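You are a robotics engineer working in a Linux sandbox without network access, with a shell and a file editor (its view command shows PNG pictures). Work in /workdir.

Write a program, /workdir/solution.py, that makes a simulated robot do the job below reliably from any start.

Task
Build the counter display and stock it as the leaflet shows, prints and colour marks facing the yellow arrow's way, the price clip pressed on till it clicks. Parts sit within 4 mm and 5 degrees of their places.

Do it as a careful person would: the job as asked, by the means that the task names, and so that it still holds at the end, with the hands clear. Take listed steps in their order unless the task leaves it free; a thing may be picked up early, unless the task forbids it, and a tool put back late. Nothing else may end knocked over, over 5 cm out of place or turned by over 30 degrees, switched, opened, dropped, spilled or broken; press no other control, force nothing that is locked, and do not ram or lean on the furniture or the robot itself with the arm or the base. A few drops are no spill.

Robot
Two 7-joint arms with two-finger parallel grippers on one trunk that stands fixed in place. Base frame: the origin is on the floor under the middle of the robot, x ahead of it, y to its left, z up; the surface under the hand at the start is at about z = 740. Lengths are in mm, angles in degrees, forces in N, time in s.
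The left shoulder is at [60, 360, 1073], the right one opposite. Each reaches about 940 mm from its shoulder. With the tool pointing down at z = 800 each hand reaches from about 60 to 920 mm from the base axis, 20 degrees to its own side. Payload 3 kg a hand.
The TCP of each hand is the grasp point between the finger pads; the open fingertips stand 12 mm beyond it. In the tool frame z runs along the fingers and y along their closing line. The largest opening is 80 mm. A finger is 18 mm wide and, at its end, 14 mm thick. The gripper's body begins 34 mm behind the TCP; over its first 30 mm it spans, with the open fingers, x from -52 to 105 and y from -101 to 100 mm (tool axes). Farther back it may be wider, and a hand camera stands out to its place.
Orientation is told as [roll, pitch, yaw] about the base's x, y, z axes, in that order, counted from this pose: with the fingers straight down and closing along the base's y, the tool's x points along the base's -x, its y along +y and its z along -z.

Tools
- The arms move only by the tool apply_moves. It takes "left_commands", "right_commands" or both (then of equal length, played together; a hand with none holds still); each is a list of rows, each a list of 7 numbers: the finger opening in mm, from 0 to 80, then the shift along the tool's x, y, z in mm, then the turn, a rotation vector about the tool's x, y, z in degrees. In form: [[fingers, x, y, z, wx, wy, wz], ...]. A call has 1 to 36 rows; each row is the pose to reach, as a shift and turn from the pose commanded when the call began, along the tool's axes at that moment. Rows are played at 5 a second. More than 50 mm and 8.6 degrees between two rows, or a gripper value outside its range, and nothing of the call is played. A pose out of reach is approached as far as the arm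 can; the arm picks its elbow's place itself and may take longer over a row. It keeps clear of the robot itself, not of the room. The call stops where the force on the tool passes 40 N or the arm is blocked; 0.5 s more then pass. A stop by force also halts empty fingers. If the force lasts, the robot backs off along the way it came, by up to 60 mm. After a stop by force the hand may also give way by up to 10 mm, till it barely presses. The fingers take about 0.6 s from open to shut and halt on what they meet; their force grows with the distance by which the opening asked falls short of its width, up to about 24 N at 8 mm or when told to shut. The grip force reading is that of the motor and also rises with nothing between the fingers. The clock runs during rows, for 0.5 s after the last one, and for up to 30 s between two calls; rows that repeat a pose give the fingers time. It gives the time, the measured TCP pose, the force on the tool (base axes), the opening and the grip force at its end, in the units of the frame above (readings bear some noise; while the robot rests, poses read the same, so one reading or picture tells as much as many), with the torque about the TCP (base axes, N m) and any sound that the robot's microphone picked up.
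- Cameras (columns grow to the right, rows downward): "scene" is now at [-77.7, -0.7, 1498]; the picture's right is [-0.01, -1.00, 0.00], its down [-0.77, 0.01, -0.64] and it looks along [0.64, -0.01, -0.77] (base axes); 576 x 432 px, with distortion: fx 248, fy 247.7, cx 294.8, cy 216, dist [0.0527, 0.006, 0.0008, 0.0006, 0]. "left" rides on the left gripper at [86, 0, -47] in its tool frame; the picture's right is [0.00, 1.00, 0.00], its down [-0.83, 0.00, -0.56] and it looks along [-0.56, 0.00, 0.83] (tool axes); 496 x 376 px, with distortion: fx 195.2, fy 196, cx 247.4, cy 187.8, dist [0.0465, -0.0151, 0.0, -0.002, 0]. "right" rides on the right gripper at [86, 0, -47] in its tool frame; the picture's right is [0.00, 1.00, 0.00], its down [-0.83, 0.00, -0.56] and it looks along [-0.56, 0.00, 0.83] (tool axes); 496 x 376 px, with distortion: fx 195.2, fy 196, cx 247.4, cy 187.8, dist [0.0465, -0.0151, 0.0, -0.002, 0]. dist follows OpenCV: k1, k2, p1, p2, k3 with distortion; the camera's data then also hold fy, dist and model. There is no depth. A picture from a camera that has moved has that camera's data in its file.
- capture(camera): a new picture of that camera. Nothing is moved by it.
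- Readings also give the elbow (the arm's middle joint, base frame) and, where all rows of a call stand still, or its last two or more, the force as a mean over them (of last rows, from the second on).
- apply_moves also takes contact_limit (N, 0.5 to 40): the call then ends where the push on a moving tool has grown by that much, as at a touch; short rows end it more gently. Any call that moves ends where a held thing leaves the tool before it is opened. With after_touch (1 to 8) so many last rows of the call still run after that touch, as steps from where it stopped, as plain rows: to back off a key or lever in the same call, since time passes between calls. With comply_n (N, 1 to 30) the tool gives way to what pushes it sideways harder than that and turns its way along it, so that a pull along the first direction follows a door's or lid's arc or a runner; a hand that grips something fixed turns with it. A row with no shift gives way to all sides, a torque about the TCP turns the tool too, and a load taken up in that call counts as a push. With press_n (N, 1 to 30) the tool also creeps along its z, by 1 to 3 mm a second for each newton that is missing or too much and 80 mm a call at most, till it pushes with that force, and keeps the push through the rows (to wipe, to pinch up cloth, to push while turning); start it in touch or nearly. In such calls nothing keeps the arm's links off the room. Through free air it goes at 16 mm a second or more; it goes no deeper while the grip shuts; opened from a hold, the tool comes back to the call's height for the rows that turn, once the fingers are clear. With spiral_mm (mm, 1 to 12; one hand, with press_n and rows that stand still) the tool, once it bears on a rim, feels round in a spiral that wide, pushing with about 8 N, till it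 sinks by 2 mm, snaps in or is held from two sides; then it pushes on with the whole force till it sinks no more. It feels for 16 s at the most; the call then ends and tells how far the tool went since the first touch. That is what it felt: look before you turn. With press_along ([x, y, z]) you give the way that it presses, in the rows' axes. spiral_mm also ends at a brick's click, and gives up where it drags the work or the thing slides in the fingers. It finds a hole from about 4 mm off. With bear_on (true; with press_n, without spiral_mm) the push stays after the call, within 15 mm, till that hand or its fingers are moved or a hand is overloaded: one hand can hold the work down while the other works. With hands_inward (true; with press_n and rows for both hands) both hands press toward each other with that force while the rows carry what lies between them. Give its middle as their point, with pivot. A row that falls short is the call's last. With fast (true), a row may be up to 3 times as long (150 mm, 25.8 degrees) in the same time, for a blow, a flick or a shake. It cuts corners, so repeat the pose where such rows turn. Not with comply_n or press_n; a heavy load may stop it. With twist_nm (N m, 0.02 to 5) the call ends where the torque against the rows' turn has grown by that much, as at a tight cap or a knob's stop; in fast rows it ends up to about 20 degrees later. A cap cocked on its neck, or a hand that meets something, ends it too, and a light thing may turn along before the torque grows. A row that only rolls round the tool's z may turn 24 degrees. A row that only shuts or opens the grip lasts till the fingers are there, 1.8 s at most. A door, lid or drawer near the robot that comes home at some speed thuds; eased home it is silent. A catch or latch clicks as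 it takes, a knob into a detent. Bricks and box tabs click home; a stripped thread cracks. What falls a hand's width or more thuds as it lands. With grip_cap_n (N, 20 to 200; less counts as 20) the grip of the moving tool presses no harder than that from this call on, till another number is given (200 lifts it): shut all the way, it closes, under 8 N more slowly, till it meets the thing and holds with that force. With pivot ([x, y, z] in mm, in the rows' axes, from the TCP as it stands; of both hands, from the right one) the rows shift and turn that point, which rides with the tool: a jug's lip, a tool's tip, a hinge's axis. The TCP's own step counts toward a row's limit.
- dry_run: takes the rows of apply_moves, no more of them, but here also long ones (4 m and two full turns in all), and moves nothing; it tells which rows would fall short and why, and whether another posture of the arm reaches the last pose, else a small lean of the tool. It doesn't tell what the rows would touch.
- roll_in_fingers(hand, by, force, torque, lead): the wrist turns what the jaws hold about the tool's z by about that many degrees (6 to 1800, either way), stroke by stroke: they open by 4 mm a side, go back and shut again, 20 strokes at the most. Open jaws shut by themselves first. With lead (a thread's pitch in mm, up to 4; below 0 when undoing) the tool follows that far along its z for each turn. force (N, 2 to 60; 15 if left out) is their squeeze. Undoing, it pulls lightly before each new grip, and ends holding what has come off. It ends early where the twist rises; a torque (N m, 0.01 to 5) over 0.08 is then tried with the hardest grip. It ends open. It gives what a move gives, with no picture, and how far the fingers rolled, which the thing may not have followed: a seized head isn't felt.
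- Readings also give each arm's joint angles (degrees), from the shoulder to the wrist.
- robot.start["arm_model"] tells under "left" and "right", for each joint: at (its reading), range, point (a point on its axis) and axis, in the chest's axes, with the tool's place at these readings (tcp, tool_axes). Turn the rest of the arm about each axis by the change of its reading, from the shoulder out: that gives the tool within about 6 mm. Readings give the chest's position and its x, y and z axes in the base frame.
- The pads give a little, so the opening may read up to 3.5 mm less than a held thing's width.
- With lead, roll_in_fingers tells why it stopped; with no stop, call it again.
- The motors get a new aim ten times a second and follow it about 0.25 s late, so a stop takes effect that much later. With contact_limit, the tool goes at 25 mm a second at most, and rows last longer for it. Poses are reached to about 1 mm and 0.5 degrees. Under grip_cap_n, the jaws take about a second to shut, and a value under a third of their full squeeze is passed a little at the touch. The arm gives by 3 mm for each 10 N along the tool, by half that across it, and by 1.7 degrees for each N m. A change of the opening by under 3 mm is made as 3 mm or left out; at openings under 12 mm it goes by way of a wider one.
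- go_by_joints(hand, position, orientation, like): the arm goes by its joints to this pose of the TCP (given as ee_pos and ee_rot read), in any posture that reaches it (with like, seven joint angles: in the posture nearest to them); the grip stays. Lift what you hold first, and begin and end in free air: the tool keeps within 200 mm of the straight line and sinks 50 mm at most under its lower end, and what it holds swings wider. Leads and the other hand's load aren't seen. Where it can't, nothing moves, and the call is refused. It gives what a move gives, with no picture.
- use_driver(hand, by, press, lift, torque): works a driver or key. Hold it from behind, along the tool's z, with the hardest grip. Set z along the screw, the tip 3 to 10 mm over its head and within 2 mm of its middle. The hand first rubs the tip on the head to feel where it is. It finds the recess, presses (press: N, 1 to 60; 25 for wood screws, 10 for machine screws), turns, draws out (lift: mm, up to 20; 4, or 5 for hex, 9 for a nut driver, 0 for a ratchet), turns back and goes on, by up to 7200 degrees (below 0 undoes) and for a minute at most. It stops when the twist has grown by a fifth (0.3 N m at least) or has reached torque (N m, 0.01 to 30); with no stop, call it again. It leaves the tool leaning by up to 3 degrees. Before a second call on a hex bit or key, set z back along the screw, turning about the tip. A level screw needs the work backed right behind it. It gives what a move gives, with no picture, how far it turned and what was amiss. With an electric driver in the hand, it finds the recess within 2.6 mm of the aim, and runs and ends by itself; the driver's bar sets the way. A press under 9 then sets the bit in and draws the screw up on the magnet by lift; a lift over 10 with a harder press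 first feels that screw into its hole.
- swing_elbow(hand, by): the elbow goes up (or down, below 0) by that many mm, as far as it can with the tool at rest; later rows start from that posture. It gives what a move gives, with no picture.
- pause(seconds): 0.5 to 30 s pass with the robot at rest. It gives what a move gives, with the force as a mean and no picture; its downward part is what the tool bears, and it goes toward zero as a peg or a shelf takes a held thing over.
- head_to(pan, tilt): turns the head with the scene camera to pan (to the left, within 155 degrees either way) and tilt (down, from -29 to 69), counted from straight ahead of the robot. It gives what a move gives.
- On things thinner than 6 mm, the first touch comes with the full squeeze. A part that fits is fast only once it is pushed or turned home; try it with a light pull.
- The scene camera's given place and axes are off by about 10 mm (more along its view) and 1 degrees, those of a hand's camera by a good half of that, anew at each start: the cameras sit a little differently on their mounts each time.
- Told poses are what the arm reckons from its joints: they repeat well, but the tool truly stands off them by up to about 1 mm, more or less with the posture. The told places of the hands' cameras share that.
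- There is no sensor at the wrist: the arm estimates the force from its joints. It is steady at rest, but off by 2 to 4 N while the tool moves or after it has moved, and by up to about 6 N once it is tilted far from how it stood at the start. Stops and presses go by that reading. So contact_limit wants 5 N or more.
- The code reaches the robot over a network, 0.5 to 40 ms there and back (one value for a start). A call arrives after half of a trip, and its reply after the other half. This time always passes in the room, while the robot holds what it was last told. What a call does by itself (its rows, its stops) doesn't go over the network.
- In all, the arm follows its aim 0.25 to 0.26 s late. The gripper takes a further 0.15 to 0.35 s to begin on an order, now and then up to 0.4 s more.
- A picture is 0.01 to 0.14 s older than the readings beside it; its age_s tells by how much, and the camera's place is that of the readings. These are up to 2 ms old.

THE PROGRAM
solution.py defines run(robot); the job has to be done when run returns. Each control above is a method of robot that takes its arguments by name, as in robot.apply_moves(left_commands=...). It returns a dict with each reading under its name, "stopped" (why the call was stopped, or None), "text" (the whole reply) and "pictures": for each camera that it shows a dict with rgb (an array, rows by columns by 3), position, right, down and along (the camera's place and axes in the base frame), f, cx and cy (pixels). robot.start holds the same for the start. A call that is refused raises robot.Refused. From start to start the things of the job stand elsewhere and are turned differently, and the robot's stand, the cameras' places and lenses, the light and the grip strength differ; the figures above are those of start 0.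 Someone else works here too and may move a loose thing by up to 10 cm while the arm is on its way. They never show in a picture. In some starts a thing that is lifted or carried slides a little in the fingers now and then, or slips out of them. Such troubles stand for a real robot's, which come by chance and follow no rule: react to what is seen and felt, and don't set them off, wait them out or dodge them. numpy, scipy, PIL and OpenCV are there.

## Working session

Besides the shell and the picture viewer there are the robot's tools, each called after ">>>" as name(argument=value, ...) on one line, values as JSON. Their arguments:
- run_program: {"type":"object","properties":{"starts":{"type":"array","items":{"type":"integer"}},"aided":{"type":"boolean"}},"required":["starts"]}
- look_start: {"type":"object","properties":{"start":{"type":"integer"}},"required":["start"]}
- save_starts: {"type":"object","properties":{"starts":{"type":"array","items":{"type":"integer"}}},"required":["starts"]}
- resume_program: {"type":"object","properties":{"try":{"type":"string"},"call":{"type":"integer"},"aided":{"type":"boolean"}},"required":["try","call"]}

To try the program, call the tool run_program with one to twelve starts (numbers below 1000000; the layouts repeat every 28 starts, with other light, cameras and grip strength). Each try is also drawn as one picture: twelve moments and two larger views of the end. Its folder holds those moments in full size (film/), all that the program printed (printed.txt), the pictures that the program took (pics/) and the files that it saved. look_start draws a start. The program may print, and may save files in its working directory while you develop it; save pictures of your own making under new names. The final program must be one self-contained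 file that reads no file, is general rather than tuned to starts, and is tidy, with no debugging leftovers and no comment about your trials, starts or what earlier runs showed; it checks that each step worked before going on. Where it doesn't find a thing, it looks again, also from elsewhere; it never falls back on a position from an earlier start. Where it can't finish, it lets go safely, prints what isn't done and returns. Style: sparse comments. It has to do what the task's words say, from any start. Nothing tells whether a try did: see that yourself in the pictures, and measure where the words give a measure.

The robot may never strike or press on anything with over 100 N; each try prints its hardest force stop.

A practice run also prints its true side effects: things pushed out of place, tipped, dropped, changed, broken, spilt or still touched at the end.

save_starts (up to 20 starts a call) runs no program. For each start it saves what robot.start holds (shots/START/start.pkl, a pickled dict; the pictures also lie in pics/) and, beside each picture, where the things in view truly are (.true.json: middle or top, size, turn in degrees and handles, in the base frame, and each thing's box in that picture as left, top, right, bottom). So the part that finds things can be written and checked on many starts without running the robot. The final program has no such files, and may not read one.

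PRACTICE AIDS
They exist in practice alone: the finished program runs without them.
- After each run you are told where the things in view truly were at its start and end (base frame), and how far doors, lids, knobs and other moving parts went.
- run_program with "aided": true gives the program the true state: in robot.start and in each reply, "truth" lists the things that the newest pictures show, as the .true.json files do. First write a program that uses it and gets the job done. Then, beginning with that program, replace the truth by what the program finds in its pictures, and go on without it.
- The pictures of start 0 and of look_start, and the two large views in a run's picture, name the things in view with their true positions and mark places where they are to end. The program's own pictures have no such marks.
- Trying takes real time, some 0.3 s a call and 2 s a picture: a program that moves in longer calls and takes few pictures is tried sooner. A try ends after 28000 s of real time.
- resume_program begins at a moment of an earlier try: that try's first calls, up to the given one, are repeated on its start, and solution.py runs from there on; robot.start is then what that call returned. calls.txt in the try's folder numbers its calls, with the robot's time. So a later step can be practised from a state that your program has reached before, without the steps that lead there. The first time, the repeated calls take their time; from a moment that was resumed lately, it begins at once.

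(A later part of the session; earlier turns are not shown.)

>>> run_program(starts=[234,150,229,213])

```text
start 234: the program ran to its end; ended at 2230 s after 1446 calls; force stops 0; side effects: none; picture: runs/059_start234/film.png
truly, at the start (base frame, mm): display base middle [400.0, 140.0, 758.0], turned -90.0 degrees; stepped wing middle [354.0, 520.0, 849.0], turned -80.0 degrees; stepped wing middle [360.0, 484.0, 849.0], turned -80.0 degrees; back brace middle [372.0, 415.0, 777.0], turned 10.0 degrees; header card middle [366.0, 450.0, 799.0], turned 10.0 degrees; round topper middle [302.0, 347.0, 785.0], turned 10.0 degrees; lip balm tier middle [469.0, -149.0, 762.0], turned -90.0 degrees; lip balm carton middle [275.0, -149.0, 785.0], turned -90.0 degrees; lip balm carton middle [275.0, -37.0, 785.0], turned -90.0 degrees; lip balm carton middle [234.0, -314.0, 776.0], turned -45.0 degrees; serum tier middle [535.0, -149.0, 762.0], turned -90.0 degrees; serum bottle middle [275.0, -205.0, 788.0], turned -90.0 degrees; serum bottle middle [333.0, -182.0, 788.0], turned -90.0 degrees; serum bottle middle [275.0, -93.0, 788.0], turned -90.0 degrees; cream tier middle [397.0, -122.0, 762.0], turned 94.0 degrees; cream carton middle [381.0, -334.0, 782.0], turned 160.0 degrees
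truly, at the end (base frame, mm): display base middle [402.0, 142.0, 758.0], turned -90.0 degrees; stepped wing middle [414.0, 31.0, 844.0], turned -90.0 degrees; stepped wing middle [414.0, 254.0, 844.0], turned -90.0 degrees; back brace middle [497.0, 142.0, 812.0], turned -90.0 degrees; header card middle [477.0, 142.0, 942.0], turned -90.0 degrees; round topper middle [477.0, 67.0, 990.0], turned -90.0 degrees; lip balm tier middle [345.0, 143.0, 793.0], turned -90.0 degrees; lip balm carton middle [346.0, 209.0, 822.0], turned -90.0 degrees; lip balm carton middle [346.0, 143.0, 822.0], turned -90.0 degrees; lip balm carton middle [345.0, 77.0, 822.0], turned -90.0 degrees; serum tier middle [394.0, 143.0, 829.0], turned -90.0 degrees; serum bottle middle [394.0, 209.0, 861.0], turned 46.0 degrees; serum bottle middle [394.0, 143.0, 861.0], turned 70.0 degrees; serum bottle middle [394.0, 77.0, 861.0], turned -165.0 degrees; cream tier middle [444.0, 142.0, 865.0], turned -90.0 degrees; cream carton middle [443.0, 207.0, 900.0], turned -90.0 degrees
Trying again, as it is a test.
Trying again, as it is a test.
Trying again, as it is a test.
Trying again, as it is a test.
Trying again, as it is a test.
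Trying again, as it is a test.
Trying again, as it is a test.
Trying again, as it is a test.
Looking again, as the header is not where it was.
Trying again, as it is a test.
Trying again, as it is a test.
Trying again, as there is no free way for the left hand.
Trying again, as it is a test.
Trying again, as it is a test.
Trying again, as it is a test.
Trying again, as it is a test.
Trying again, as it is a test.
Trying again, as it is a test.
Trying again, as it is a test.
Trying again, as it is a test.
Trying again, as it is a test.
Trying again, as it is a test.
Trying again, as it is a test.
Trying again, as there is no free way for the right hand.
Trying again, as it is a test.

start 150: the program ran to its end; ended at 2280 s after 1464 calls; force stops 0; side effects: none; picture: runs/059_start150/film.png
truly, at the start (base frame, mm): display base middle [400.0, 140.0, 758.0], turned -90.0 degrees; stepped wing middle [354.0, 520.0, 849.0], turned -80.0 degrees; stepped wing middle [360.0, 483.0, 849.0], turned -80.0 degrees; back brace middle [372.0, 415.0, 777.0], turned 10.0 degrees; header card middle [366.0, 450.0, 799.0], turned 10.0 degrees; round topper middle [302.0, 347.0, 785.0], turned 10.0 degrees; lip balm tier middle [469.0, -150.0, 762.0], turned -90.0 degrees; lip balm carton middle [275.0, -149.0, 785.0], turned -90.0 degrees; lip balm carton middle [275.0, -37.0, 785.0], turned -90.0 degrees; lip balm carton middle [234.0, -314.0, 776.0], turned -45.0 degrees; serum tier middle [535.0, -150.0, 762.0], turned -90.0 degrees; serum bottle middle [275.0, -205.0, 788.0], turned -90.0 degrees; serum bottle middle [333.0, -182.0, 788.0], turned -90.0 degrees; serum bottle middle [275.0, -93.0, 788.0], turned -90.0 degrees; cream tier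 middle [397.0, -122.0, 762.0], turned 94.0 degrees; cream carton middle [380.0, -334.0, 782.0], turned 160.0 degrees
truly, at the end (base frame, mm): display base middle [401.0, 139.0, 758.0], turned -89.0 degrees; stepped wing middle [415.0, 28.0, 844.0], turned -90.0 degrees; stepped wing middle [413.0, 250.0, 844.0], turned -90.0 degrees; header card middle [477.0, 140.0, 942.0], turned -90.0 degrees; round topper middle [477.0, 65.0, 990.0], turned -90.0 degrees; lip balm tier middle [346.0, 139.0, 793.0], turned -90.0 degrees; lip balm carton middle [346.0, 204.0, 822.0], turned -90.0 degrees; lip balm carton middle [347.0, 138.0, 822.0], turned -90.0 degrees; lip balm carton middle [346.0, 73.0, 822.0], turned -89.0 degrees; serum tier middle [394.0, 139.0, 829.0], turned -90.0 degrees; serum bottle middle [392.0, 205.0, 861.0], turned 39.0 degrees; serum bottle middle [394.0, 139.0, 861.0], turned 88.0 degrees; serum bottle middle [394.0, 73.0, 861.0], turned -175.0 degrees; cream tier middle [443.0, 139.0, 865.0], turned -90.0 degrees; cream carton middle [443.0, 205.0, 900.0], turned -90.0 degrees; cream carton middle [444.0, 138.0, 900.0], turned -90.0 degrees
Trying again, as it is a test.
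Trying again, as it is a test.
Trying again, as it is a test.
Trying again, as it is a test.
Trying again, as it is a test.
Trying again, as it is a test.
Trying again, as it is a test.
Trying again, as it is a test.
Looking again, as the brace is not where it was.
Trying again, as it is a test.
Trying again, as it is a test.
Trying again, as there is no free way for the left hand.
Trying again, as it is a test.
Trying again, as it is a test.
Trying again, as it is a test.
Trying again, as it is a test.
Trying again, as it is a test.
Trying again, as it is a test.
Trying again, as it is a test.
Looking again, as the pink lip balm is not where it was.
Trying again, as it is a test.
Trying again, as it is a test.
Trying again, as it is a test.
Trying again, as it is a test.
Trying again, as there is no free way for the right hand.
Trying again, as it is a test.

start 229: the program ran to its end; ended at 1758 s after 1151 calls; force stops 0; side effects: cd pack02 is still touched; picture: runs/059_start229/film.png
truly, at the start (base frame, mm): display base middle [672.0, -13.0, 758.0], turned -101.0 degrees; stepped wing middle [665.0, 363.0, 849.0], turned -99.0 degrees; stepped wing middle [660.0, 329.0, 849.0], turned -99.0 degrees; back brace middle [649.0, 260.0, 777.0], turned -9.0 degrees; header card middle [654.0, 295.0, 799.0], turned -9.0 degrees; round topper middle [562.0, 218.0, 785.0], turned -9.0 degrees; lip balm tier middle [712.0, -310.0, 762.0], turned -90.0 degrees; lip balm carton middle [518.0, -310.0, 785.0], turned -90.0 degrees; lip balm carton middle [518.0, -198.0, 785.0], turned -90.0 degrees; lip balm carton middle [559.0, -515.0, 751.0], turned 1.0 degrees; serum tier middle [778.0, -310.0, 762.0], turned -90.0 degrees; serum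 bottle middle [518.0, -366.0, 788.0], turned -90.0 degrees; serum bottle middle [576.0, -343.0, 788.0], turned -90.0 degrees; serum bottle middle [682.0, -485.0, 779.0], turned -120.0 degrees; cream tier middle [646.0, -310.0, 762.0], turned -90.0 degrees; cream carton middle [484.0, -483.0, 782.0], turned -163.0 degrees
truly, at the end (base frame, mm): display base middle [677.0, -12.0, 758.0], turned -101.0 degrees; stepped wing middle [668.0, -124.0, 844.0], turned -101.0 degrees; stepped wing middle [711.0, 95.0, 844.0], turned -101.0 degrees; back brace middle [771.0, -30.0, 812.0], turned -101.0 degrees; header card middle [754.0, 281.0, 799.0], turned -9.0 degrees; round topper middle [562.0, 218.0, 785.0], turned -8.0 degrees; lip balm tier middle [622.0, -2.0, 793.0], turned -101.0 degrees; lip balm carton middle [635.0, 63.0, 822.0], turned -101.0 degrees; lip balm carton middle [623.0, -2.0, 822.0], turned -101.0 degrees; lip balm carton middle [512.0, 782.0, 1171.0], turned -143.0 degrees; serum tier middle [671.0, -10.0, 829.0], turned -101.0 degrees; serum bottle middle [683.0, 55.0, 861.0], turned 71.0 degrees; serum bottle middle [670.0, -10.0, 861.0], turned 103.0 degrees; serum bottle middle [658.0, -74.0, 861.0], turned 111.0 degrees; cream tier middle [719.0, -20.0, 865.0], turned -101.0 degrees; cream carton middle [732.0, 45.0, 900.0], turned -101.0 degrees
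Trying again, as it is a test.
Trying again, as it is a test.
Trying again, as it is a test.
Trying again, as it is a test.
Trying again, as it is a test.
Trying again, as it is a test.
Trying again, as the far wing does not go in.
Trying again, as it is a test.
Trying again, as it is a test.
Trying again, as it is a test.
Trying again, as it is a test.
Trying again, as it is a test.
Trying again, as it is a test.
Trying again, as it is a test.
Trying again, as it is a test.
Trying again, as it is a test.
Trying again, as it is a test.
Trying again, as it is a test.
Trying again, as it is a test.
Trying again, as it is a test.
Trying again, as it is a test.
Trying again, as there is no free way for the left hand.
Trying again, as there is no free way for the left hand.

start 213: the program ran to its end; ended at 532 s after 303 calls; force stops 0; side effects: none; picture: runs/059_start213/film.png
truly, at the start (base frame, mm): display base middle [513.0, 35.0, 758.0], turned -88.0 degrees; stepped wing middle [474.0, 386.0, 849.0], turned -85.0 degrees; stepped wing middle [477.0, 350.0, 849.0], turned -85.0 degrees; back brace middle [482.0, 280.0, 777.0], turned 5.0 degrees; header card middle [479.0, 315.0, 799.0], turned 5.0 degrees; round topper middle [407.0, 219.0, 785.0], turned 5.0 degrees; lip balm tier middle [562.0, -248.0, 762.0], turned -89.0 degrees; lip balm carton middle [368.0, -252.0, 785.0], turned -89.0 degrees; lip balm carton middle [366.0, -140.0, 785.0], turned -89.0 degrees; lip balm carton middle [354.0, -428.0, 776.0], turned 91.0 degrees; serum tier middle [628.0, -247.0, 762.0], turned -89.0 degrees; serum bottle middle [369.0, -308.0, 788.0], turned -89.0 degrees; serum bottle middle [427.0, -284.0, 788.0], turned -89.0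 degrees; serum bottle middle [367.0, -196.0, 788.0], turned -89.0 degrees; cream tier middle [496.0, -250.0, 762.0], turned -89.0 degrees; cream carton middle [426.0, -431.0, 782.0], turned 9.0 degrees
truly, at the end (base frame, mm): display base middle [516.0, 36.0, 758.0], turned -88.0 degrees; stepped wing middle [403.0, 644.0, 742.0], turned -36.0 degrees; stepped wing middle [525.0, 147.0, 844.0], turned -88.0 degrees; back brace middle [482.0, 280.0, 777.0], turned 5.0 degrees; header card middle [479.0, 315.0, 799.0], turned 5.0 degrees; round topper middle [407.0, 219.0, 785.0], turned 5.0 degrees; lip balm tier middle [562.0, -248.0, 762.0], turned -89.0 degrees; lip balm carton middle [368.0, -252.0, 785.0], turned -89.0 degrees; lip balm carton middle [366.0, -140.0, 785.0], turned -89.0 degrees; lip balm carton middle [354.0, -428.0, 776.0], turned 91.0 degrees; serum tier middle [628.0, -247.0, 762.0], turned -89.0 degrees; serum bottle middle [369.0, -308.0, 788.0], turned -89.0 degrees; serum bottle middle [427.0, -284.0, 788.0], turned -89.0 degrees; serum bottle middle [367.0, -196.0, 788.0], turned -89.0 degrees; cream tier middle [496.0, -250.0, 762.0], turned -89.0 degrees; cream carton middle [426.0, -431.0, 782.0], turned 9.0 degrees
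Trying again, as it is a test.
Trying again, as it is a test.
Trying again, as it is a test.
Trying again, as it is a test.
Trying again, as it is a test.
Looking again, as the far wing has left the fingers.
Trying again, as there is no way to take the far wing.
Trying again, as there is no way to take the far wing.
Trying again, as there is no way to take the far wing.
```

```bash
cd /workdir; cat lg.sh; ls runs/059_start229; ./lg.sh 059_start229 170 | tail -60
```

```text
#!/bin/bash
f=$(ls -d runs/$1*)/log.txt
grep -v -E "^#[0-9]+ (dry every|capture)" $f | awk '/dry.*short/{n++; next} {if(n){print "  (" n " short dry runs)"; n=0}} !/^#/ || /stopped|heard|short|swing|go_by/' | sed -E "s/\{'contact_limit': ([0-9]+)\} stopped in (row [0-9]+).*/cl\1 STOP \2/; s/array//g; s/  +/ /g" | cut -c1-${2:-190}
calls.txt
film
film.png
log.txt
p000.pkl
p001.pkl
p002.pkl
p003.pkl
p004.pkl
p005.pkl
p006.pkl
p007.pkl
p008.pkl
p009.pkl
p010.pkl
p011.pkl
p012.pkl
p013.pkl
p014.pkl
p015.pkl
p016.pkl
p017.pkl
p018.pkl
p019.pkl
p020.pkl
p021.pkl
p022.pkl
p023.pkl
p024.pkl
p025.pkl
p026.pkl
p027.pkl
p028.pkl
p029.pkl
p030.pkl
p031.pkl
p032.pkl
p033.pkl
p034.pkl
p035.pkl
p036.pkl
p037.pkl
p038.pkl
p039.pkl
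p040.pkl
p041.pkl
p042.pkl
p043.pkl
p044.pkl
p045.pkl
p046.pkl
p047.pkl
p048.pkl
p049.pkl
p050.pkl
p051.pkl
p052.pkl
p053.pkl
p054.pkl
p055.pkl
p056.pkl
p057.pkl
p058.pkl
p059.pkl
p060.pkl
p061.pkl
p062.pkl
p063.pkl
p064.pkl
p065.pkl
p066.pkl
p067.pkl
p068.pkl
p069.pkl
p070.pkl
p071.pkl
p072.pkl
p073.pkl
p074.pkl
p075.pkl
p076.pkl
p077.pkl
p078.pkl
p079.pkl
p080.pkl
p081.pkl
p082.pkl
p083.pkl
p084.pkl
p085.pkl
p086.pkl
p087.pkl
p088.pkl
p089.pkl
p090.pkl
p091.pkl
p092.pkl
p093.pkl
p094.pkl
p095.pkl
p096.pkl
p097.pkl
p098.pkl
p099.pkl
p100.pkl
p101.pkl
p102.pkl
p103.pkl
p104.pkl
p105.pkl
p106.pkl
p107.pkl
p108.pkl
p109.pkl
p110.pkl
p111.pkl
p112.pkl
p113.pkl
p114.pkl
p115.pkl
p116.pkl
p117.pkl
p118.pkl
p119.pkl
p120.pkl
p121.pkl
p122.pkl
p123.pkl
p124.pkl
p125.pkl
p126.pkl
p127.pkl
p128.pkl
p129.pkl
p130.pkl
p131.pkl
p132.pkl
p133.pkl
p134.pkl
p135.pkl
p136.pkl
p137.pkl
p138.pkl
p139.pkl
p140.pkl
p141.pkl
p142.pkl
p143.pkl
p144.pkl
p145.pkl
p146.pkl
p147.pkl
p148.pkl
p149.pkl
p150.pkl
p151.pkl
p152.pkl
p153.pkl
p154.pkl
p155.pkl
p156.pkl
p157.pkl
p158.pkl
p159.pkl
p160.pkl
p161.pkl
p162.pkl
p163.pkl
p164.pkl
p165.pkl
p166.pkl
p167.pkl
p168.pkl
p169.pkl
p170.pkl
p171.pkl
p172.pkl
p173.pkl
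p174.pkl
p175.pkl
p176.pkl
p177.pkl
p178.pkl
p179.pkl
p180.pkl
p181.pkl
p182.pkl
p183.pkl
p184.pkl
p185.pkl
p186.pkl
p187.pkl
p188.pkl
p189.pkl
p190.pkl
p191.pkl
p192.pkl
p193.pkl
p194.pkl
p195.pkl
p196.pkl
p197.pkl
p198.pkl
p199.pkl
p200.pkl
p201.pkl
p202.pkl
p203.pkl
p204.pkl
p205.pkl
p206.pkl
p207.pkl
p208.pkl
p209.pkl
p210.pkl
p211.pkl
p212.pkl
p213.pkl
p214.pkl
p215.pkl
p216.pkl
p217.pkl
p218.pkl
p219.pkl
p220.pkl
p221.pkl
p222.pkl
p223.pkl
p224.pkl
p225.pkl
p226.pkl
p227.pkl
p228.pkl
p229.pkl
p230.pkl
p231.pkl
p232.pkl
p233.pkl
p234.pkl
p235.pkl
p236.pkl
p237.pkl
p238.pkl
p239.pkl
pics
printed.txt
sight_022.pkl
sight_024.pkl
sight_031.pkl
sight_033.pkl
sight_035.pkl
sight_037.pkl
sight_039.pkl
sight_045.pkl
sight_047.pkl
sight_054.pkl
sight_056.pkl
sight_058.pkl
sight_060.pkl
sight_062.pkl
sight_064.pkl
sight_066.pkl
sight_068.pkl
sight_070.pkl
sight_072.pkl
sight_074.pkl
sight_076.pkl
sight_078.pkl
sight_080.pkl
sight_083.pkl
sight_085.pkl
sight_087.pkl
sight_089.pkl
sight_091.pkl
sight_093.pkl
sight_095.pkl
sight_097.pkl
sight_099.pkl
sight_105.pkl
sight_107.pkl
sight_112.pkl
sight_114.pkl
sight_120.pkl
sight_122.pkl
sight_128.pkl
sight_130.pkl
sight_132.pkl
sight_136.pkl
sight_138.pkl
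sight_143.pkl
sight_148.pkl
sight_150.pkl
sight_153.pkl
sight_157.pkl
sight_162.pkl
sight_164.pkl
sight_168.pkl
sight_170.pkl
sight_175.pkl
sight_180.pkl
sight_182.pkl
sight_186.pkl
sight_188.pkl
sight_193.pkl
sight_198.pkl
sight_200.pkl
sight_204.pkl
sight_206.pkl
sight_210.pkl
sight_212.pkl
sight_217.pkl
sight_222.pkl
sight_224.pkl
sight_228.pkl
sight_230.pkl
sight_238.pkl
solution.py
state_0.pkl
state_1.pkl
state_10.pkl
state_11.pkl
state_12.pkl
state_13.pkl
state_14.pkl
state_15.pkl
state_2.pkl
state_3.pkl
state_4.pkl
state_5.pkl
state_6.pkl
state_7.pkl
state_8.pkl
state_9.pkl
state_99.pkl
 sight pink lip balm [-0.3 0.5 -0.3 0.5 0.3 0. ] pink li 0.81/271 base 0.36/372 cream t 0.66/349 lip bal 0.75/942 serum t 0.69/634
 cross 0.60
 lowered pink lip balm left 1.1
 held still 1.24 0.37 0.88 slid 1.19 0.37 0.88 [ 0.2 -0. -0.1 0. 0.1 0.1]
 sight pink lip balm [ 0.2 -0. -0.1 -0. 0.2 0.1] pink li 0.82/226 base 0.42/440 cream t 0.66/251 lip bal 0.71/862 serum t 0.59/637
 cross 0.55
 sits pink lip balm [0.2 0.4 1.2 0.2 0.2 0.2]
 placed pink lip balm 0.75/159
 sits pink lip balm [0.4 0.1 0.2 0.5 0.1 0.1]
== step 14 green lip balm call 1057
 plan green lip balm right 1.4 (0.0 0.0 61.0 | 90.0 -18.0 0.0) of 27
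 recheck green lip balm 0.86 [-0.6 0.8 0. 0. 0. 0.1]
 search green lip balm [(3160, 0.86), (3160, 0.86), (788, 0.65), (783, 0.61)]
 cross 0.45
 held still 1.24 0.42 0.83 slid 1.19 0.43 0.83 [-0.2 0.5 0.1 0.5 0.2 0. ]
 sight green lip balm [-0.2 0.5 0.1 0.6 0.2 -0. ] green l 0.82/246 base 0.47/448 cream t 0.72/246 lip bal 0.77/868 serum t 0.70/487
 cross 0.60
 lowered green lip balm left 0.1
 held still 1.02 0.33 0.69 slid 0.97 0.33 0.69 [ 0.1 -0. -0. 0.1 -0.1 0.1]
 sight green lip balm [ 0.1 -0. -0. 0. -0.2 0. ] green l 0.69/202 base 0.43/616 cream t 0.71/156 lip bal 0.71/947 serum t 0.54/457
 cross 0.55
 sits green lip balm [0.1 0.4 0.3 0.3 0.1 0.2]
 placed green lip balm 0.83/140
 sits green lip balm [0.1 0.1 0.5 0.2 0.1 0.1]
== step 15 yellow lip balm call 1084
 search yellow lip balm [(2015, 0.66), (1997, 0.66), (1963, 0.65), (1953, 0.65)]
 found yellow lip balm 2016 0.78 0.66 (558.7 -479.6 750.9 | 0.0 -90.0 91.2) 
 turns yellow lip balm [2348, 2347, 2332, 2332]
 search yellow lip balm [(3359, 0.59), (3358, 0.59), (2774, 0.52), (2769, 0.52)]
 found yellow lip balm 3360 0.75 0.59 (558.4 -478.9 750.9 | 1.1 0.0 90.0) 
 turns yellow lip balm [4471, 4409, 4357, 4355]
 search yellow lip balm [(5808, 0.64), (5807, 0.64), (5176, 0.59), (5175, 0.59)]
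 found yellow lip balm 5808 0.72 0.64 (558.5 -479.0 750.9 | 1.2 0.0 90.0) 
 turns yellow lip balm [7011, 6951, 6905, 6849]
 search yellow lip balm [(7690, 0.63), (7688, 0.63), (6781, 0.58), (6780, 0.58)]
 found yellow lip balm 7690 0.69 0.63 (558.3 -479.0 750.9 | 1.2 0.0 90.0) 
 turns yellow lip balm [9360, 9283, 8787, 8745]
 plan yellow lip balm right 4.1 (0.0 4.0 10.0 | 0.0 -90.0 -90.0) of 8
 recheck yellow lip balm 0.74 [ 0.6 0. 0.4 0. -0. -0. ]
 search yellow lip balm [(2070, 0.74), (2064, 0.74), (2057, 0.74), (2044, 0.74)]
 held still 0.68 0.01 0.73 slid 0.63 0.03 0.74 [-0.2 -0.4 -0.6 0.2 2.3 -0. ]
 sight yellow lip balm [ 0. -0.3 -1. 0.1 1. -0. ] yellow 0.84/139
 taker sees [-0.2 -1.6 -0.3 -0.1 0.1 -0. ] (np.float64(0.9078756976552261), 107)
#1128 go_by r t1687 n0 [429.7, -570.3, 1139.9] [-0.1, -0.1, 0.0] w 33.3 F [1.2, 0.6, -0.8] {'hand': 'right'} 
 TROUBLE it is a test
 still there base 0.34 0.52
 TROUBLE it is a test
#1144 go_by r t1717 n0 [429.9, -570.2, 1140.4] [0.1, 0.0, -0.1] w 80.0 F [1.1, 0.9, -0.4] {'hand': 'right'} 
#1145 swing l t1722 n0 [562.0, 711.7, 1090.0] [-22.9, -54.9, -0.5] w 21.1 F [1.4, 2.6, -1.5] {'hand': 'left', 'by': 200} 
 WORK FREE left [ 562.2 711.6 1090. ] [-23.2 -55. -0.2] [25. 25.] [ -35.2 4.6 -10.7 119.6 68.6 56.3 -110.5]
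 WORK FREE left [ 520.7 771.6 1118.3] [-28.8 -56. -3. ] [25. 25.] [ -41.6 10.2 -15.4 108. 62.1 75.3 -112. ]
 WORK FREE left [ 502.6 794.6 1190.1] [-54. -56.5 0.6] [25. 25.] [ -48.6 21.9 -15.6 81. 56. 105.2 -116.3]
 TROUBLE there is no free way for the left hand
#1150 swing l t1744 n0 [502.2, 794.6, 1190.3] [-53.7, -56.6, 0.4] w 21.1 F [1.1, 2.0, -1.9] {'hand': 'left', 'by': 200} 
 WORK FREE left [ 502.6 794.6 1190.1] [-54. -56.5 0.6] [25. 25.] [ -48.6 21.9 -15.5 81. 56. 105.1 -116.3]
 TROUBLE there is no free way for the left hand
#1151 swing l t1758 n0 [502.2, 794.6, 1190.3] [-53.7, -56.6, 0.4] w 21.1 F [1.1, 2.1, -1.9] {'hand': 'left', 'by': 200} 
 WORK FREE left [ 502.6 794.6 1190.1] [-54. -56.5 0.6] [25. 25.] [ -48.6 21.9 -15.5 81. 56. 105.1 -116.3]
 TROUBLE there is no free way for the left hand
FAIL Trouble('there is no free way for the left hand') travel:1201 < stand:2444 < set_down:2453 < put_back:2466 < install:2714 < run:2839
```

```bash
cd /workdir && ./lg.sh 059_start213 170 | tail -70; cat src/i_hands.py
```

```text
 plan near wing left 0.9 (0.0 63.5 187.0 | 90.0 0.0 0.0) of 28
 recheck near wing 0.35 [-0.3 0. 0. -0. 0.1 -0. ]
 TROUBLE it is a test
 still there base 0.50 0.51
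 TROUBLE it is a test
 held still 0.74 0.16 0.59 slid 0.70 0.17 0.61 [-1.2 -0.1 2.9 0.5 -0.1 0.4]
 held still 0.30 -0.08 0.39 slid 0.29 -0.07 0.45 [2.5 0.1 2. 0.5 1.4 0.1]
 sight near wing [ 0.3 -0.2 0.2 0.2 0. 0.2] near wi 0.42/556 rack 0.42/576
 lowered near wing left -0.1
 held still 0.38 0.00 0.39 slid 0.33 -0.01 0.40 [ 0.4 0.1 -0.3 -0.1 0.2 0.1]
 sight near wing [ 0.3 0.1 -0.1 0.1 0.4 -0.2] near wi 0.34/540 rack 0.42/545
 sits near wing [0.2 1.2 0.5 0.4 0.1 0. ]
#206 go_by r t380 n0 [430.1, -569.9, 1140.2] [0.1, 0.0, 0.1] w 79.8 F [-2.4, 1.2, 1.1] {'hand': 'right'} 
 still there base 0.49 0.48
 plan near wing left 1.2 (0.0 63.5 187.0 | -90.0 0.0 0.0) of 25
 recheck near wing 0.44 [-1.5 1.1 0. 0. 0.6 -0.1]
 held still 0.54 0.10 0.45 slid 0.51 0.11 0.49 [-0.2 -0.2 7.8 0.2 -0.7 -0.1]
 held still 1.04 0.55 0.50 slid 1.00 0.55 0.51 [ 0.6 -0.2 0.3 0.1 0.3 0.1]
 sight near wing [ 0.4 -0.2 0.3 0.1 0.3 0.1] near wi 0.51/438 base 0.51/1174
 cross 0.41
 lowered near wing left -0.2
 held still 1.06 0.52 0.54 slid 1.03 0.52 0.56 [ 0.1 0. -0.3 0.1 0. -0.4]
 sight near wing [ 0.1 0. -0.3 0.1 0. -0.4] near wi 0.57/337 base 0.51/1121
 cross 0.44
 sits near wing [0.9 0.8 0.5 0.3 0. 0.5]
 placed near wing 0.45/148
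 sits near wing [0.5 0.8 0. 0.2 0.4 0.5]
== step 2 far wing call 244
 plan far wing left 0.4 (0.0 63.5 187.0 | 90.0 0.0 0.0) of 18
 recheck far wing 0.61 [ 0.1 0.3 0. -0. -0.3 -0.2]
 TROUBLE it is a test
#262 apply l t457 n7 [451.8, 635.4, 1100.0] [35.9, 0.0, -0.1] w 0.0 F [1.1, -0.1, 0.7] stopped in row 7 (left hand): the held thing left the tool; the commanded pose is n
 MOVED the far wing has left the fingers
 search far wing [(10508, 0.8), (837, 0.16)]
 tumbled far wing [(9197, 0.8), (9088, 0.8)]
 found far wing 9434 0.87 0.80 (425.9 546.1 742.0 | 0.0 -90.0 -76.9) 
 turns far wing [9712]
 search far wing [(18068, 0.76), (1983, 0.24)]
 tumbled far wing [(14866, 0.77), (14859, 0.77)]
 found far wing 16222 0.83 0.76 (425.9 546.4 742.0 | 0.0 -90.0 -76.7) 
 turns far wing [18202]
 TROUBLE there is no way to take the far wing
 search far wing [(9853, 0.74), (1396, 0.27)]
 tumbled far wing [(9012, 0.75), (8864, 0.74)]
 found far wing 8846 0.85 0.74 (426.1 546.2 742.0 | 0.0 -90.0 -76.8) 
 turns far wing [9746]
 search far wing [(17578, 0.73), (1363, 0.14)]
 tumbled far wing [(15031, 0.73), (15027, 0.73)]
 found far wing 15781 0.84 0.73 (426.0 546.3 742.0 | 0.0 -90.0 -76.7) 
 turns far wing [18478]
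 TROUBLE there is no way to take the far wing
 search far wing [(9783, 0.73), (705, 0.14)]
 tumbled far wing [(9369, 0.77), (9304, 0.76)]
 found far wing 8783 0.85 0.73 (426.0 546.3 742.0 | 0.0 -90.0 -76.8) 
 turns far wing [9769]
 search far wing [(17556, 0.73), (745, 0.09)]
 tumbled far wing [(15042, 0.73), (15040, 0.73)]
 found far wing 15762 0.83 0.73 (425.9 546.4 742.0 | 0.0 -90.0 -76.7) 
 turns far wing [18437]
 TROUBLE there is no way to take the far wing
 search far wing [(9924, 0.74), (1377, 0.27)]
 tumbled far wing [(8704, 0.74), (8701, 0.74)]
 found far wing 8910 0.85 0.74 (426.0 546.2 742.0 | 0.0 -90.0 -76.8) 
 turns far wing [9779]
 search far wing [(17571, 0.73), (1407, 0.14)]
 tumbled far wing [(15095, 0.74), (15091, 0.74)]
 found far wing 15775 0.83 0.73 (425.9 546.4 742.0 | 0.0 -90.0 -76.7) 
 turns far wing [18450]
 TROUBLE there is no way to take the far wing
FAIL Trouble('there is no way to take the far wing') fetch:2689 < install:2720 < run:2839


# ---------------------------------------------------------------- picking up and putting in

Seat = collections.namedtuple('Seat', 'goal depth hosts play hook aside', defaults=(0, 0))
Home = collections.namedtuple('Home', 'pose host grasp')
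HOVER = 20.0
LIGHT_GRIP, FULL_GRIP = 20, 200
FIRMLY = (0.5, 0.3, 0.5, 0.4, 0.5, 0.4)
RETRIES = ((0, 0), (0, 0), (0, 1.1), (0, -1.1), (1.1, 0), (-1.1, 0), (0, 2.1), (0, -2.1), (1.3, 1.3), (-1.3, -1.3),
           (1.3, -1.3), (-1.3, 1.3), (0, 3.1), (0, -3.1))


class Handler(Planner):
    """Picks things up and sets them down, looking before and after."""

    home = None

    def nearby(self, thing, views):
        """What shares a holder with a thing and stands close to it, as far as these views show it."""
        return [t for t in self.things if t is not thing and thing.host and thing.host in (t, t.host)
                and np.linalg.norm(t.middle - thing.middle) < t.shape.radius + thing.shape.radius + 30
                and any(view.inside(view.project(t.corners)).mean() > 0.3 for view in views)]

    def recheck(self, thing, views):
        """Brings a thing's pose up to date; it has to be about where it was."""
        before = thing.pose
        evidence = [Evidence(view, [t for t in self.things if t is not thing]) for view in views]
        things = [thing, *self.nearby(thing, views)]
        support, _ = fit(views, things, self.freedoms(things), self.things, (6, 3))[thing]
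        log('  recheck',thing.name,'%.2f'%support,untwist(inv(before)@thing.pose))
        reviewed, thing.reviewed = thing.reviewed, False
        if reviewed and support < 0.25:
            thing.pose = before
            return
        if not thing.host and not thing.askew:
            stay, found = self.rate(thing, thing.pose, evidence, False), self.search(thing, evidence, (thing.middle, 130))
            if found.merit > 1.3 * stay.merit + 50 and np.linalg.norm(thing.at(found.pose).middle - thing.middle) > 4:
                thing.pose, support = found.pose, 0
        if support < 0.25 or apart(before, thing.pose)[0] > 9:
            raise Moved(thing, 'is not where it was')
        if not thing.host and gap_between(blocks_of([thing]), blocks_of([self.base]), 120) < 100:
            self.check_base(views)

    def lower(self, arm, pose, slow, limit, up=UP):
        """Goes down to a pose, gently within some spans of height above it. Gives the height left."""
        heights, height = [], (arm.aim - pose)[:3, 3] @ up
        while height > 0:
            gentle = any(low < height < high + 3 for low, high in slow)
            height = max(0, height - (1.2 if gentle else 4.5))
            heights.append(height)
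        self.move(arm, *(shifted(pose, h * up) for h in heights), rest=0, bearing=True, contact_limit=limit)
        return (arm.pose - pose)[:3, 3] @ up

    def approach(self, thing, arm, grasp, pick):
        """Brings the open fingers just over a thing, by a last look at it. Gives the pose of the grasp."""
        spin = inv(thing.pose) @ pick
        pose = pick @ grasp.pose
        over = shifted(pose, 50 * way_up(pose))
        self.make_room(arm, [pose, over])
        self.fingers(arm, grasp.opening, grip_cap_n=FULL_GRIP)
        self.travel(arm, over, rest=2)
        self.recheck(thing, [self.picture(arm)])
        thing.pose = thing.pose @ spin
        pose = thing.pose @ grasp.pose
        self.move(arm, shifted(pose, 27 * way_up(pose)), rest=0)
        return pose

    def grip(self, thing, arm, grasp, pick):
        pose = self.approach(thing, arm, grasp, pick)
        up, host = way_up(pose), thing.host
        if grasp.touch:
            left = self.lower(arm, shifted(pose, -3.5 * up), [(0, 14)], 5, up) - 3.5
            self.move(arm, shifted(pose, max(left + 1, -1) * up), bearing=True)
        else:
            left = self.lower(arm, pose, [(10, 24)], 8, up)
        if left > 2.5 or (grasp.width and not self.close_on(thing, arm, grasp)):
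            arm.misses.append(pose)
            self.move(arm, shifted(pose, 50 * up))
            raise Moved(thing, 'could not be reached by the fingers' if left > 2.5 else 'was not between the fingers')
        self.home = Home(thing.pose, host, grasp)

    def close_on(self, thing, arm, grasp):
        """Shuts the fingers, and opens them again if they don't meet the width expected."""
        self.fingers(arm, 0)
        if abs(arm.opening - grasp.width + 0.5) > min(4.5, 1 + grasp.width / 4):
            self.fingers(arm, grasp.opening)
            return False
        # The jaws centre and square what they hold, and squash what is hollow.
        slip = untwist(inv(arm.pose) @ thing.pose @ grasp.pose) * [1, 0, 1, 0, 1, 0]
        arm.held, arm.grip, arm.width = thing, twist(slip) @ inv(grasp.pose), arm.opening
        if thing.hollow and abs(grasp.pose[:3, 1] @ (thing.shape.high - thing.shape.low)) < grasp.width + 1:
            squash = np.clip(1 - (arm.opening + 0.6) / grasp.width, 0, 0.05)
            thing.shape = joined((thing.usual, np.diag([*(1 - squash * abs(grasp.pose[:3, 1])), 1])))
        thing.host, thing.askew = None, False
        arm.settle(arm.pose)
        return True

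    def lift(self, arm):
        self.move(arm, raised(arm.aim, 14), step=4, rest=0, contact_limit=20)

    def let_go(self, arm, opening):
        if arm.held:
            arm.release()
            self.fingers(arm, opening)
        self.move(arm, raised(arm.aim, 22), step=12, rest=0, contact_limit=12)
        self.move(arm, raised(arm.aim, 28), rest=2)

    def watch(self, arm, final):
        """Brings the other hand's camera to where it sees the foot of the held thing from the side, if it can."""
        thing = arm.held
        low, high = thing.shape.low, thing.shape.high
        points = grid_of(thing.pose, *np.c_[low, (low + high) / 2, high][:2], [low[2] - 10, low[2] + 15])
        keep_off = [arm.hand(final, 80), arm.hand(raised(final, 70), 80), thing.at(final @ arm.grip)]
        try:
            self.aim_at(self.other(arm), points, 180 + 0.25 * thing.shape.radius, azimuth=heading(arm.pose[:, 1]),
                        dip=36, either=True, extra=self.body(arm), keep_off=keep_off)
            return [self.other(arm)]
        except Trouble:
            log('  no watcher')
            return []

    def fit_held(self, arm, views):
        """Fits the held thing from several guesses of how it has slid; it has slid only if that fits plainly better."""
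        thing = arm.held
        others = [t for t in self.things if t is not thing]
        evidence = [Evidence(view, others) for view in views]
        area = sum(e.gain(thing)[1] for e in evidence) + 200

        def rate(pose, sigma, radii, tries):
            trial = thing.at(pose)
            support, _ = fit(views, [trial], [Free([trial], sigma, arm.pose)], others, radii, tries)[trial]
            gained, covered = sum(e.gain(trial) for e in evidence)
            shift, tilt = apart(thing.pose, trial.pose)
            doubt = 0.003 * np.hypot(shift, tilt) + min(tilt, 4.5) * 1.2 / thing.shape.radius + 0.05 * (tries > 0)
            merit = support * min(1, 0.6 + 0.5 * covered / area) + gained / area - doubt
            return Find(merit, gained / area, support, trial.pose)

        finds = [rate(thing.pose, FIRMLY, (3, 2.5), 0)]
        near = [(0, down, 0) for down in range(-4, 21, 4)] + [(3, 0, 0), (-3, 0, 0), (0, 2, 4), (0, 2, -4)]
        for slides in (near, itertools.product((0, 5, -5), (-10, 0, 5, 10, 16), (0, 8, -8, 18, -18))):
            finds += [rate(raised(arm.pose @ twist([aside, 0, 0, 0, turn, 0]) @ arm.grip, -down),
                           (2, 0.4, 2, 0.6, 2.5, 0.6), (10, 4, 2.5), 100) for aside, down, turn in slides]
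            best = max(finds, key=lambda find: find.merit)
            if best.support > 0.4:
                break
        log('  held still %.2f %.2f %.2f slid %.2f %.2f %.2f'%(*finds[0][:3],*max(finds[1:],key=lambda f:f[0])[:3]),untwist(inv(arm.pose)@max(finds[1:],key=lambda f:f[0])[3]@inv(thing.pose)@arm.pose))
        if best.support > 0.2:
            thing.pose = best.pose

    def sight(self, arm, hosts, views):
        """Finds how a thing lies in the fingers and how its hosts stand. Gives the most that any has shifted."""
        thing = arm.held
        before = {t: t.corners for t in (thing, *hosts)}
        log_before=thing.pose
        wobbles = [Free([view], [1, 1, 1, 0.15, 0.15, 0.15]) for view in views if view.camera != arm.name]
        if hosts:
            fit(views, hosts, [*self.freedoms(hosts), *wobbles], self.things, (9, 4))
        self.fit_held(arm, views)
        held = Free([thing], FIRMLY, arm.pose)
        r=fit(views, [thing, *hosts], [held, *self.freedoms(hosts), *wobbles], self.things, (3, 2.5), 0)
        arm.grip = inv(arm.pose) @ thing.pose
        log('  sight',thing.name,untwist(inv(arm.pose)@thing.pose@inv(log_before)@arm.pose),' '.join('%s %.2f/%d'%(t.name[:7],*q) for t,q in r.items()))
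        if self.base in hosts:
            self.check_base(views)
        return max(np.linalg.norm(t.corners - corners, axis=1).max() for t, corners in before.items())

    def press_home(self, arm):
        """Pushes harder and harder till there is a click, which may also come as the push eases."""
        start = arm.aim
        while not self.clicked() and arm.force[2] < 28 and arm.aim[2, 3] > start[2, 3] - 17:
            self.move(arm, raised(arm.aim, -2), bearing=True)
        while not self.clicked() and arm.aim[2, 3] < start[2, 3] + 3:
            self.move(arm, raised(arm.aim, 2), bearing=True)
        return self.clicked()

    def clicked(self):
        return any('snap' in sound or 'click' in sound for sound in self.sounds)

    def descend(self, arm, seat, hand):
        """Lowers a held thing into its seat. One with a hook first lays its long leg against what it hangs on."""
        if seat.hook:
            self.move(arm, hand(seat.depth + 9, -2.5), rest=0)
            if self.lower(arm, hand(seat.hook, -2.5), [(0, 9)], 8) > 2.5:
                return False
            self.move(arm, hand(seat.hook, 0.5), step=1, bearing=True)
        else:
            self.move(arm, hand(seat.depth + 9), rest=0)
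        self.sounds.clear()
        left = self.lower(arm, hand(-2, 0.5 if seat.hook else 0), [(seat.depth - 3, seat.depth + 3), (0, 3)], 8) - 2
        log('  lowered',arm.held.name,'left %.1f'%left)
        if arm.held is self.clip:
            return self.clicked() or (left < 5 and self.press_home(arm))
        return left < 5

    def sits(self, thing, seat, slack=1.0):
        """Whether a thing is in its seat, as far as it is known."""
        off = abs(untwist(inv(seat.goal()) @ thing.pose))
        if thing.round:
            off[3:] = np.degrees(np.arccos(min(1, thing.pose[2, 2]))), 0, 0
        log('  sits',thing.name,off)
        return np.linalg.norm(off[:3]) < 3.8 * slack and off[3:].max() < (7 if thing in self.wings else 4.5) * slack

    def turned(self, arm, grasp):
        """Whether a card has turned far in the fingers."""
        return arm.held.card and apart(arm.held.pose @ grasp.pose, arm.pose)[1] > 11

    def regrip(self, arm, grasp):
        """Stands a card on the table and grips it anew."""
        thing, obstacles = arm.held, self.obstacles(arm.held)
        arm.grip = inv(arm.pose) @ thing.pose
        spots = itertools.islice(self.free_spots(thing), 12)
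        places = [spot @ frame(yaw=yaw) for spot in spots for yaw in range(0, 360, 45)]
        costs = [sum(self.access(arm, place @ pose, 12, obstacles) for pose in (grasp.pose, inv(arm.grip)))
                 for place in places]
        if min(costs, default=np.inf) == np.inf:
            raise Trouble(f'there is no room to grip the {thing.name} anew')
        place = places[np.argmin(costs)]
        log('  REGRIP',thing.name,pstr(place),untwist(arm.grip@grasp.pose))
        self.stand(arm, place)
        self.fingers(arm, grasp.width + 6)
        self.move(arm, place @ grasp.pose, step=4, contact_limit=10)
        self.fingers(arm, 0)
        arm.grip = inv(arm.pose) @ place
        self.lift(arm)

    def look_at_card(self, arm, grasp, goal):
        """Sees, high above its goal, whether a card hangs as it should, and puts that right."""
        for _ in range(3):
            self.travel(arm, arm.eased(at_height(goal @ grasp.pose, 1090)), rest=2)
            self.fit_held(arm, [self.picture(arm)])
            if not self.turned(arm, grasp):
                return
            self.regrip(arm, grasp)
        raise Trouble(f'the {arm.held.name} keeps turning in the fingers')

    def insert(self, arm, grasp, seat, spin):
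        thing = arm.held
        hosts = [t for t in seat.hosts if t in self.things]
        size = (thing.shape.high - thing.shape.low)[:2]
        lengthwise = frame(yaw=90 * size.argmax())
        along = across = end = 0
        as_taken = arm.grip

        def hand(lift, back=0):
            # A long part that was held up at one end is tried again with only that end moved.
            nudge = frame(along, across / (1 + abs(end)), 0, end * np.degrees(across / size.max()))
            return raised(seat.goal() @ lengthwise @ nudge @ inv(lengthwise) @ frame(0, back) @ spin, lift) @ inv(arm.grip)

        def hover():
            if thing.card:
                self.look_at_card(arm, grasp, seat.goal())
            self.make_room(arm, [hand(0), hand(seat.depth + HOVER)])
            self.travel(arm, hand(seat.depth + HOVER, seat.aside), rest=2)
            return self.watch(arm, hand(0)) + [arm]

        watchers = hover()
        for number, (along, across) in enumerate(RETRIES):
            if number % 3 == 2 and thing.goods:
                arm.grip = as_taken
                arm.settle(arm.pose)
            for _ in range(3):
                shift = self.sight(arm, hosts, [self.picture(a) for a in watchers])
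                rise = (thing.pose @ lengthwise)[2, 0] * size.max()
                if number and abs(rise) > 6:
                    end = np.sign(rise)
                if shift < 3:
                    break
                if self.turned(arm, grasp) or self.gap_to_other(arm, [hand(0), hand(seat.depth + HOVER)]) < 6:
                    log('  REHOVER')
                    watchers = hover()
                else:
                    self.move(arm, hand(seat.depth + HOVER), step=20, rest=2)
            if self.descend(arm, seat, hand):
                self.move(arm, raised(arm.pose, 0.3), rest=1, bearing=True)
                if thing is not self.clip:
                    self.sight(arm, hosts, [self.picture(a) for a in watchers])
                if thing is self.clip or self.sits(thing, seat, 2.1 if thing.goods else 1.4):
                    goal, play = seat.goal() @ spin, np.multiply(seat.play, [2, 2, 0, 1, 1, 1])
                    off = np.clip(untwist(inv(goal) @ thing.pose), -play, play)
                    self.put(thing, goal @ twist(off), seat.hosts[0], seat.play)
                    self.let_go(arm, grasp.opening)
                    return
            self.move(arm, raised(arm.aim, 4), step=2, rest=0, bearing=True)
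            self.move(arm, at_height(arm.aim, hand(seat.depth + HOVER)[2, 3]), step=12, rest=2)
        raise Trouble(f'the {thing.name} does not go in')

    def stand(self, arm, place):
        """Lowers a held thing to a place, till it is borne."""
        thing = arm.held
        self.make_room(arm, [place @ inv(arm.grip)])
        self.travel(arm, raised(place, 25) @ inv(arm.grip), rest=2)
        self.sight(arm, [], [self.picture(arm)])
        self.move(arm, raised(place, 12) @ inv(arm.grip), rest=0)
        left = self.lower(arm, raised(place, -9) @ inv(arm.grip), [(0, 12)], 6) - 9
        log('  set down',thing.name,'left %.1f'%left)
        if left < -8.3:
            raise Trouble(f'nothing bears the {thing.name}')

    def set_down(self, arm, opening, place):
        self.stand(arm, place)
        self.put(arm.held, place)
        self.let_go(arm, opening)

    def set_in_rack(self, arm, grasp, place):
        place = inv(self.rack.pose) @ place
        self.insert(arm, grasp, Seat(lambda: self.rack.pose @ place, 15, [self.rack], IN_RACK[arm.held.name]), frame())

    def put_back(self):
        for arm in self.arms:
            if arm.held and arm.held.card and self.home.host is self.rack:
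                self.set_in_rack(arm, self.home.grasp, self.home.pose)
            elif arm.held:
                self.set_down(arm, min(80, arm.width + 14), self.home.pose)

    def hand_over(self, giver, opening, taker, grasp, meeting):
        """One hand holds a thing in the air, and the other takes it by another grasp."""
        thing = giver.held
        self.travel(giver, meeting @ inv(giver.grip), rest=2)
        # Two full grips at once can crush a carton.
        squeeze = LIGHT_GRIP if thing.hollow else FULL_GRIP
        self.fingers(giver, 0, grip_cap_n=squeeze)
        self.fingers(taker, grasp.opening, grip_cap_n=squeeze)
        for _ in range(3):
            self.travel(taker, thing.pose @ grasp.pose @ frame(0, 0, -40), rest=2)
            view = self.picture(taker)
            self.sight(giver, [], [view, self.picture(giver)])
            view.pose, seen = view.told @ taker.mount, thing.at(thing.pose)
            r=fit([view], [seen], [Free([seen], [1.2, 1.2, 1.2, 0.3, 0.3, 0.3])], radii=(5, 2.5))
            log('  taker sees',untwist(inv(thing.pose)@seen.pose),r[seen])
            pose = seen.pose @ grasp.pose
            self.move(taker, pose @ frame(0, 0, -25), rest=0)
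            if not self.move(taker, pose, step=4, contact_limit=6):
                thing.pose = seen.pose
                if self.close_on(thing, taker, grasp):
                    giver.release()
                    self.fingers(giver, opening)
                    self.fingers(taker, 0, grip_cap_n=FULL_GRIP)
                    self.move(giver, giver.aim @ frame(0, 0, -50), step=12, rest=0)
                    return
            self.move(taker, pose @ frame(0, 0, -40), step=12)
        raise Trouble(f'the {thing.name} does not pass from hand to hand')
```

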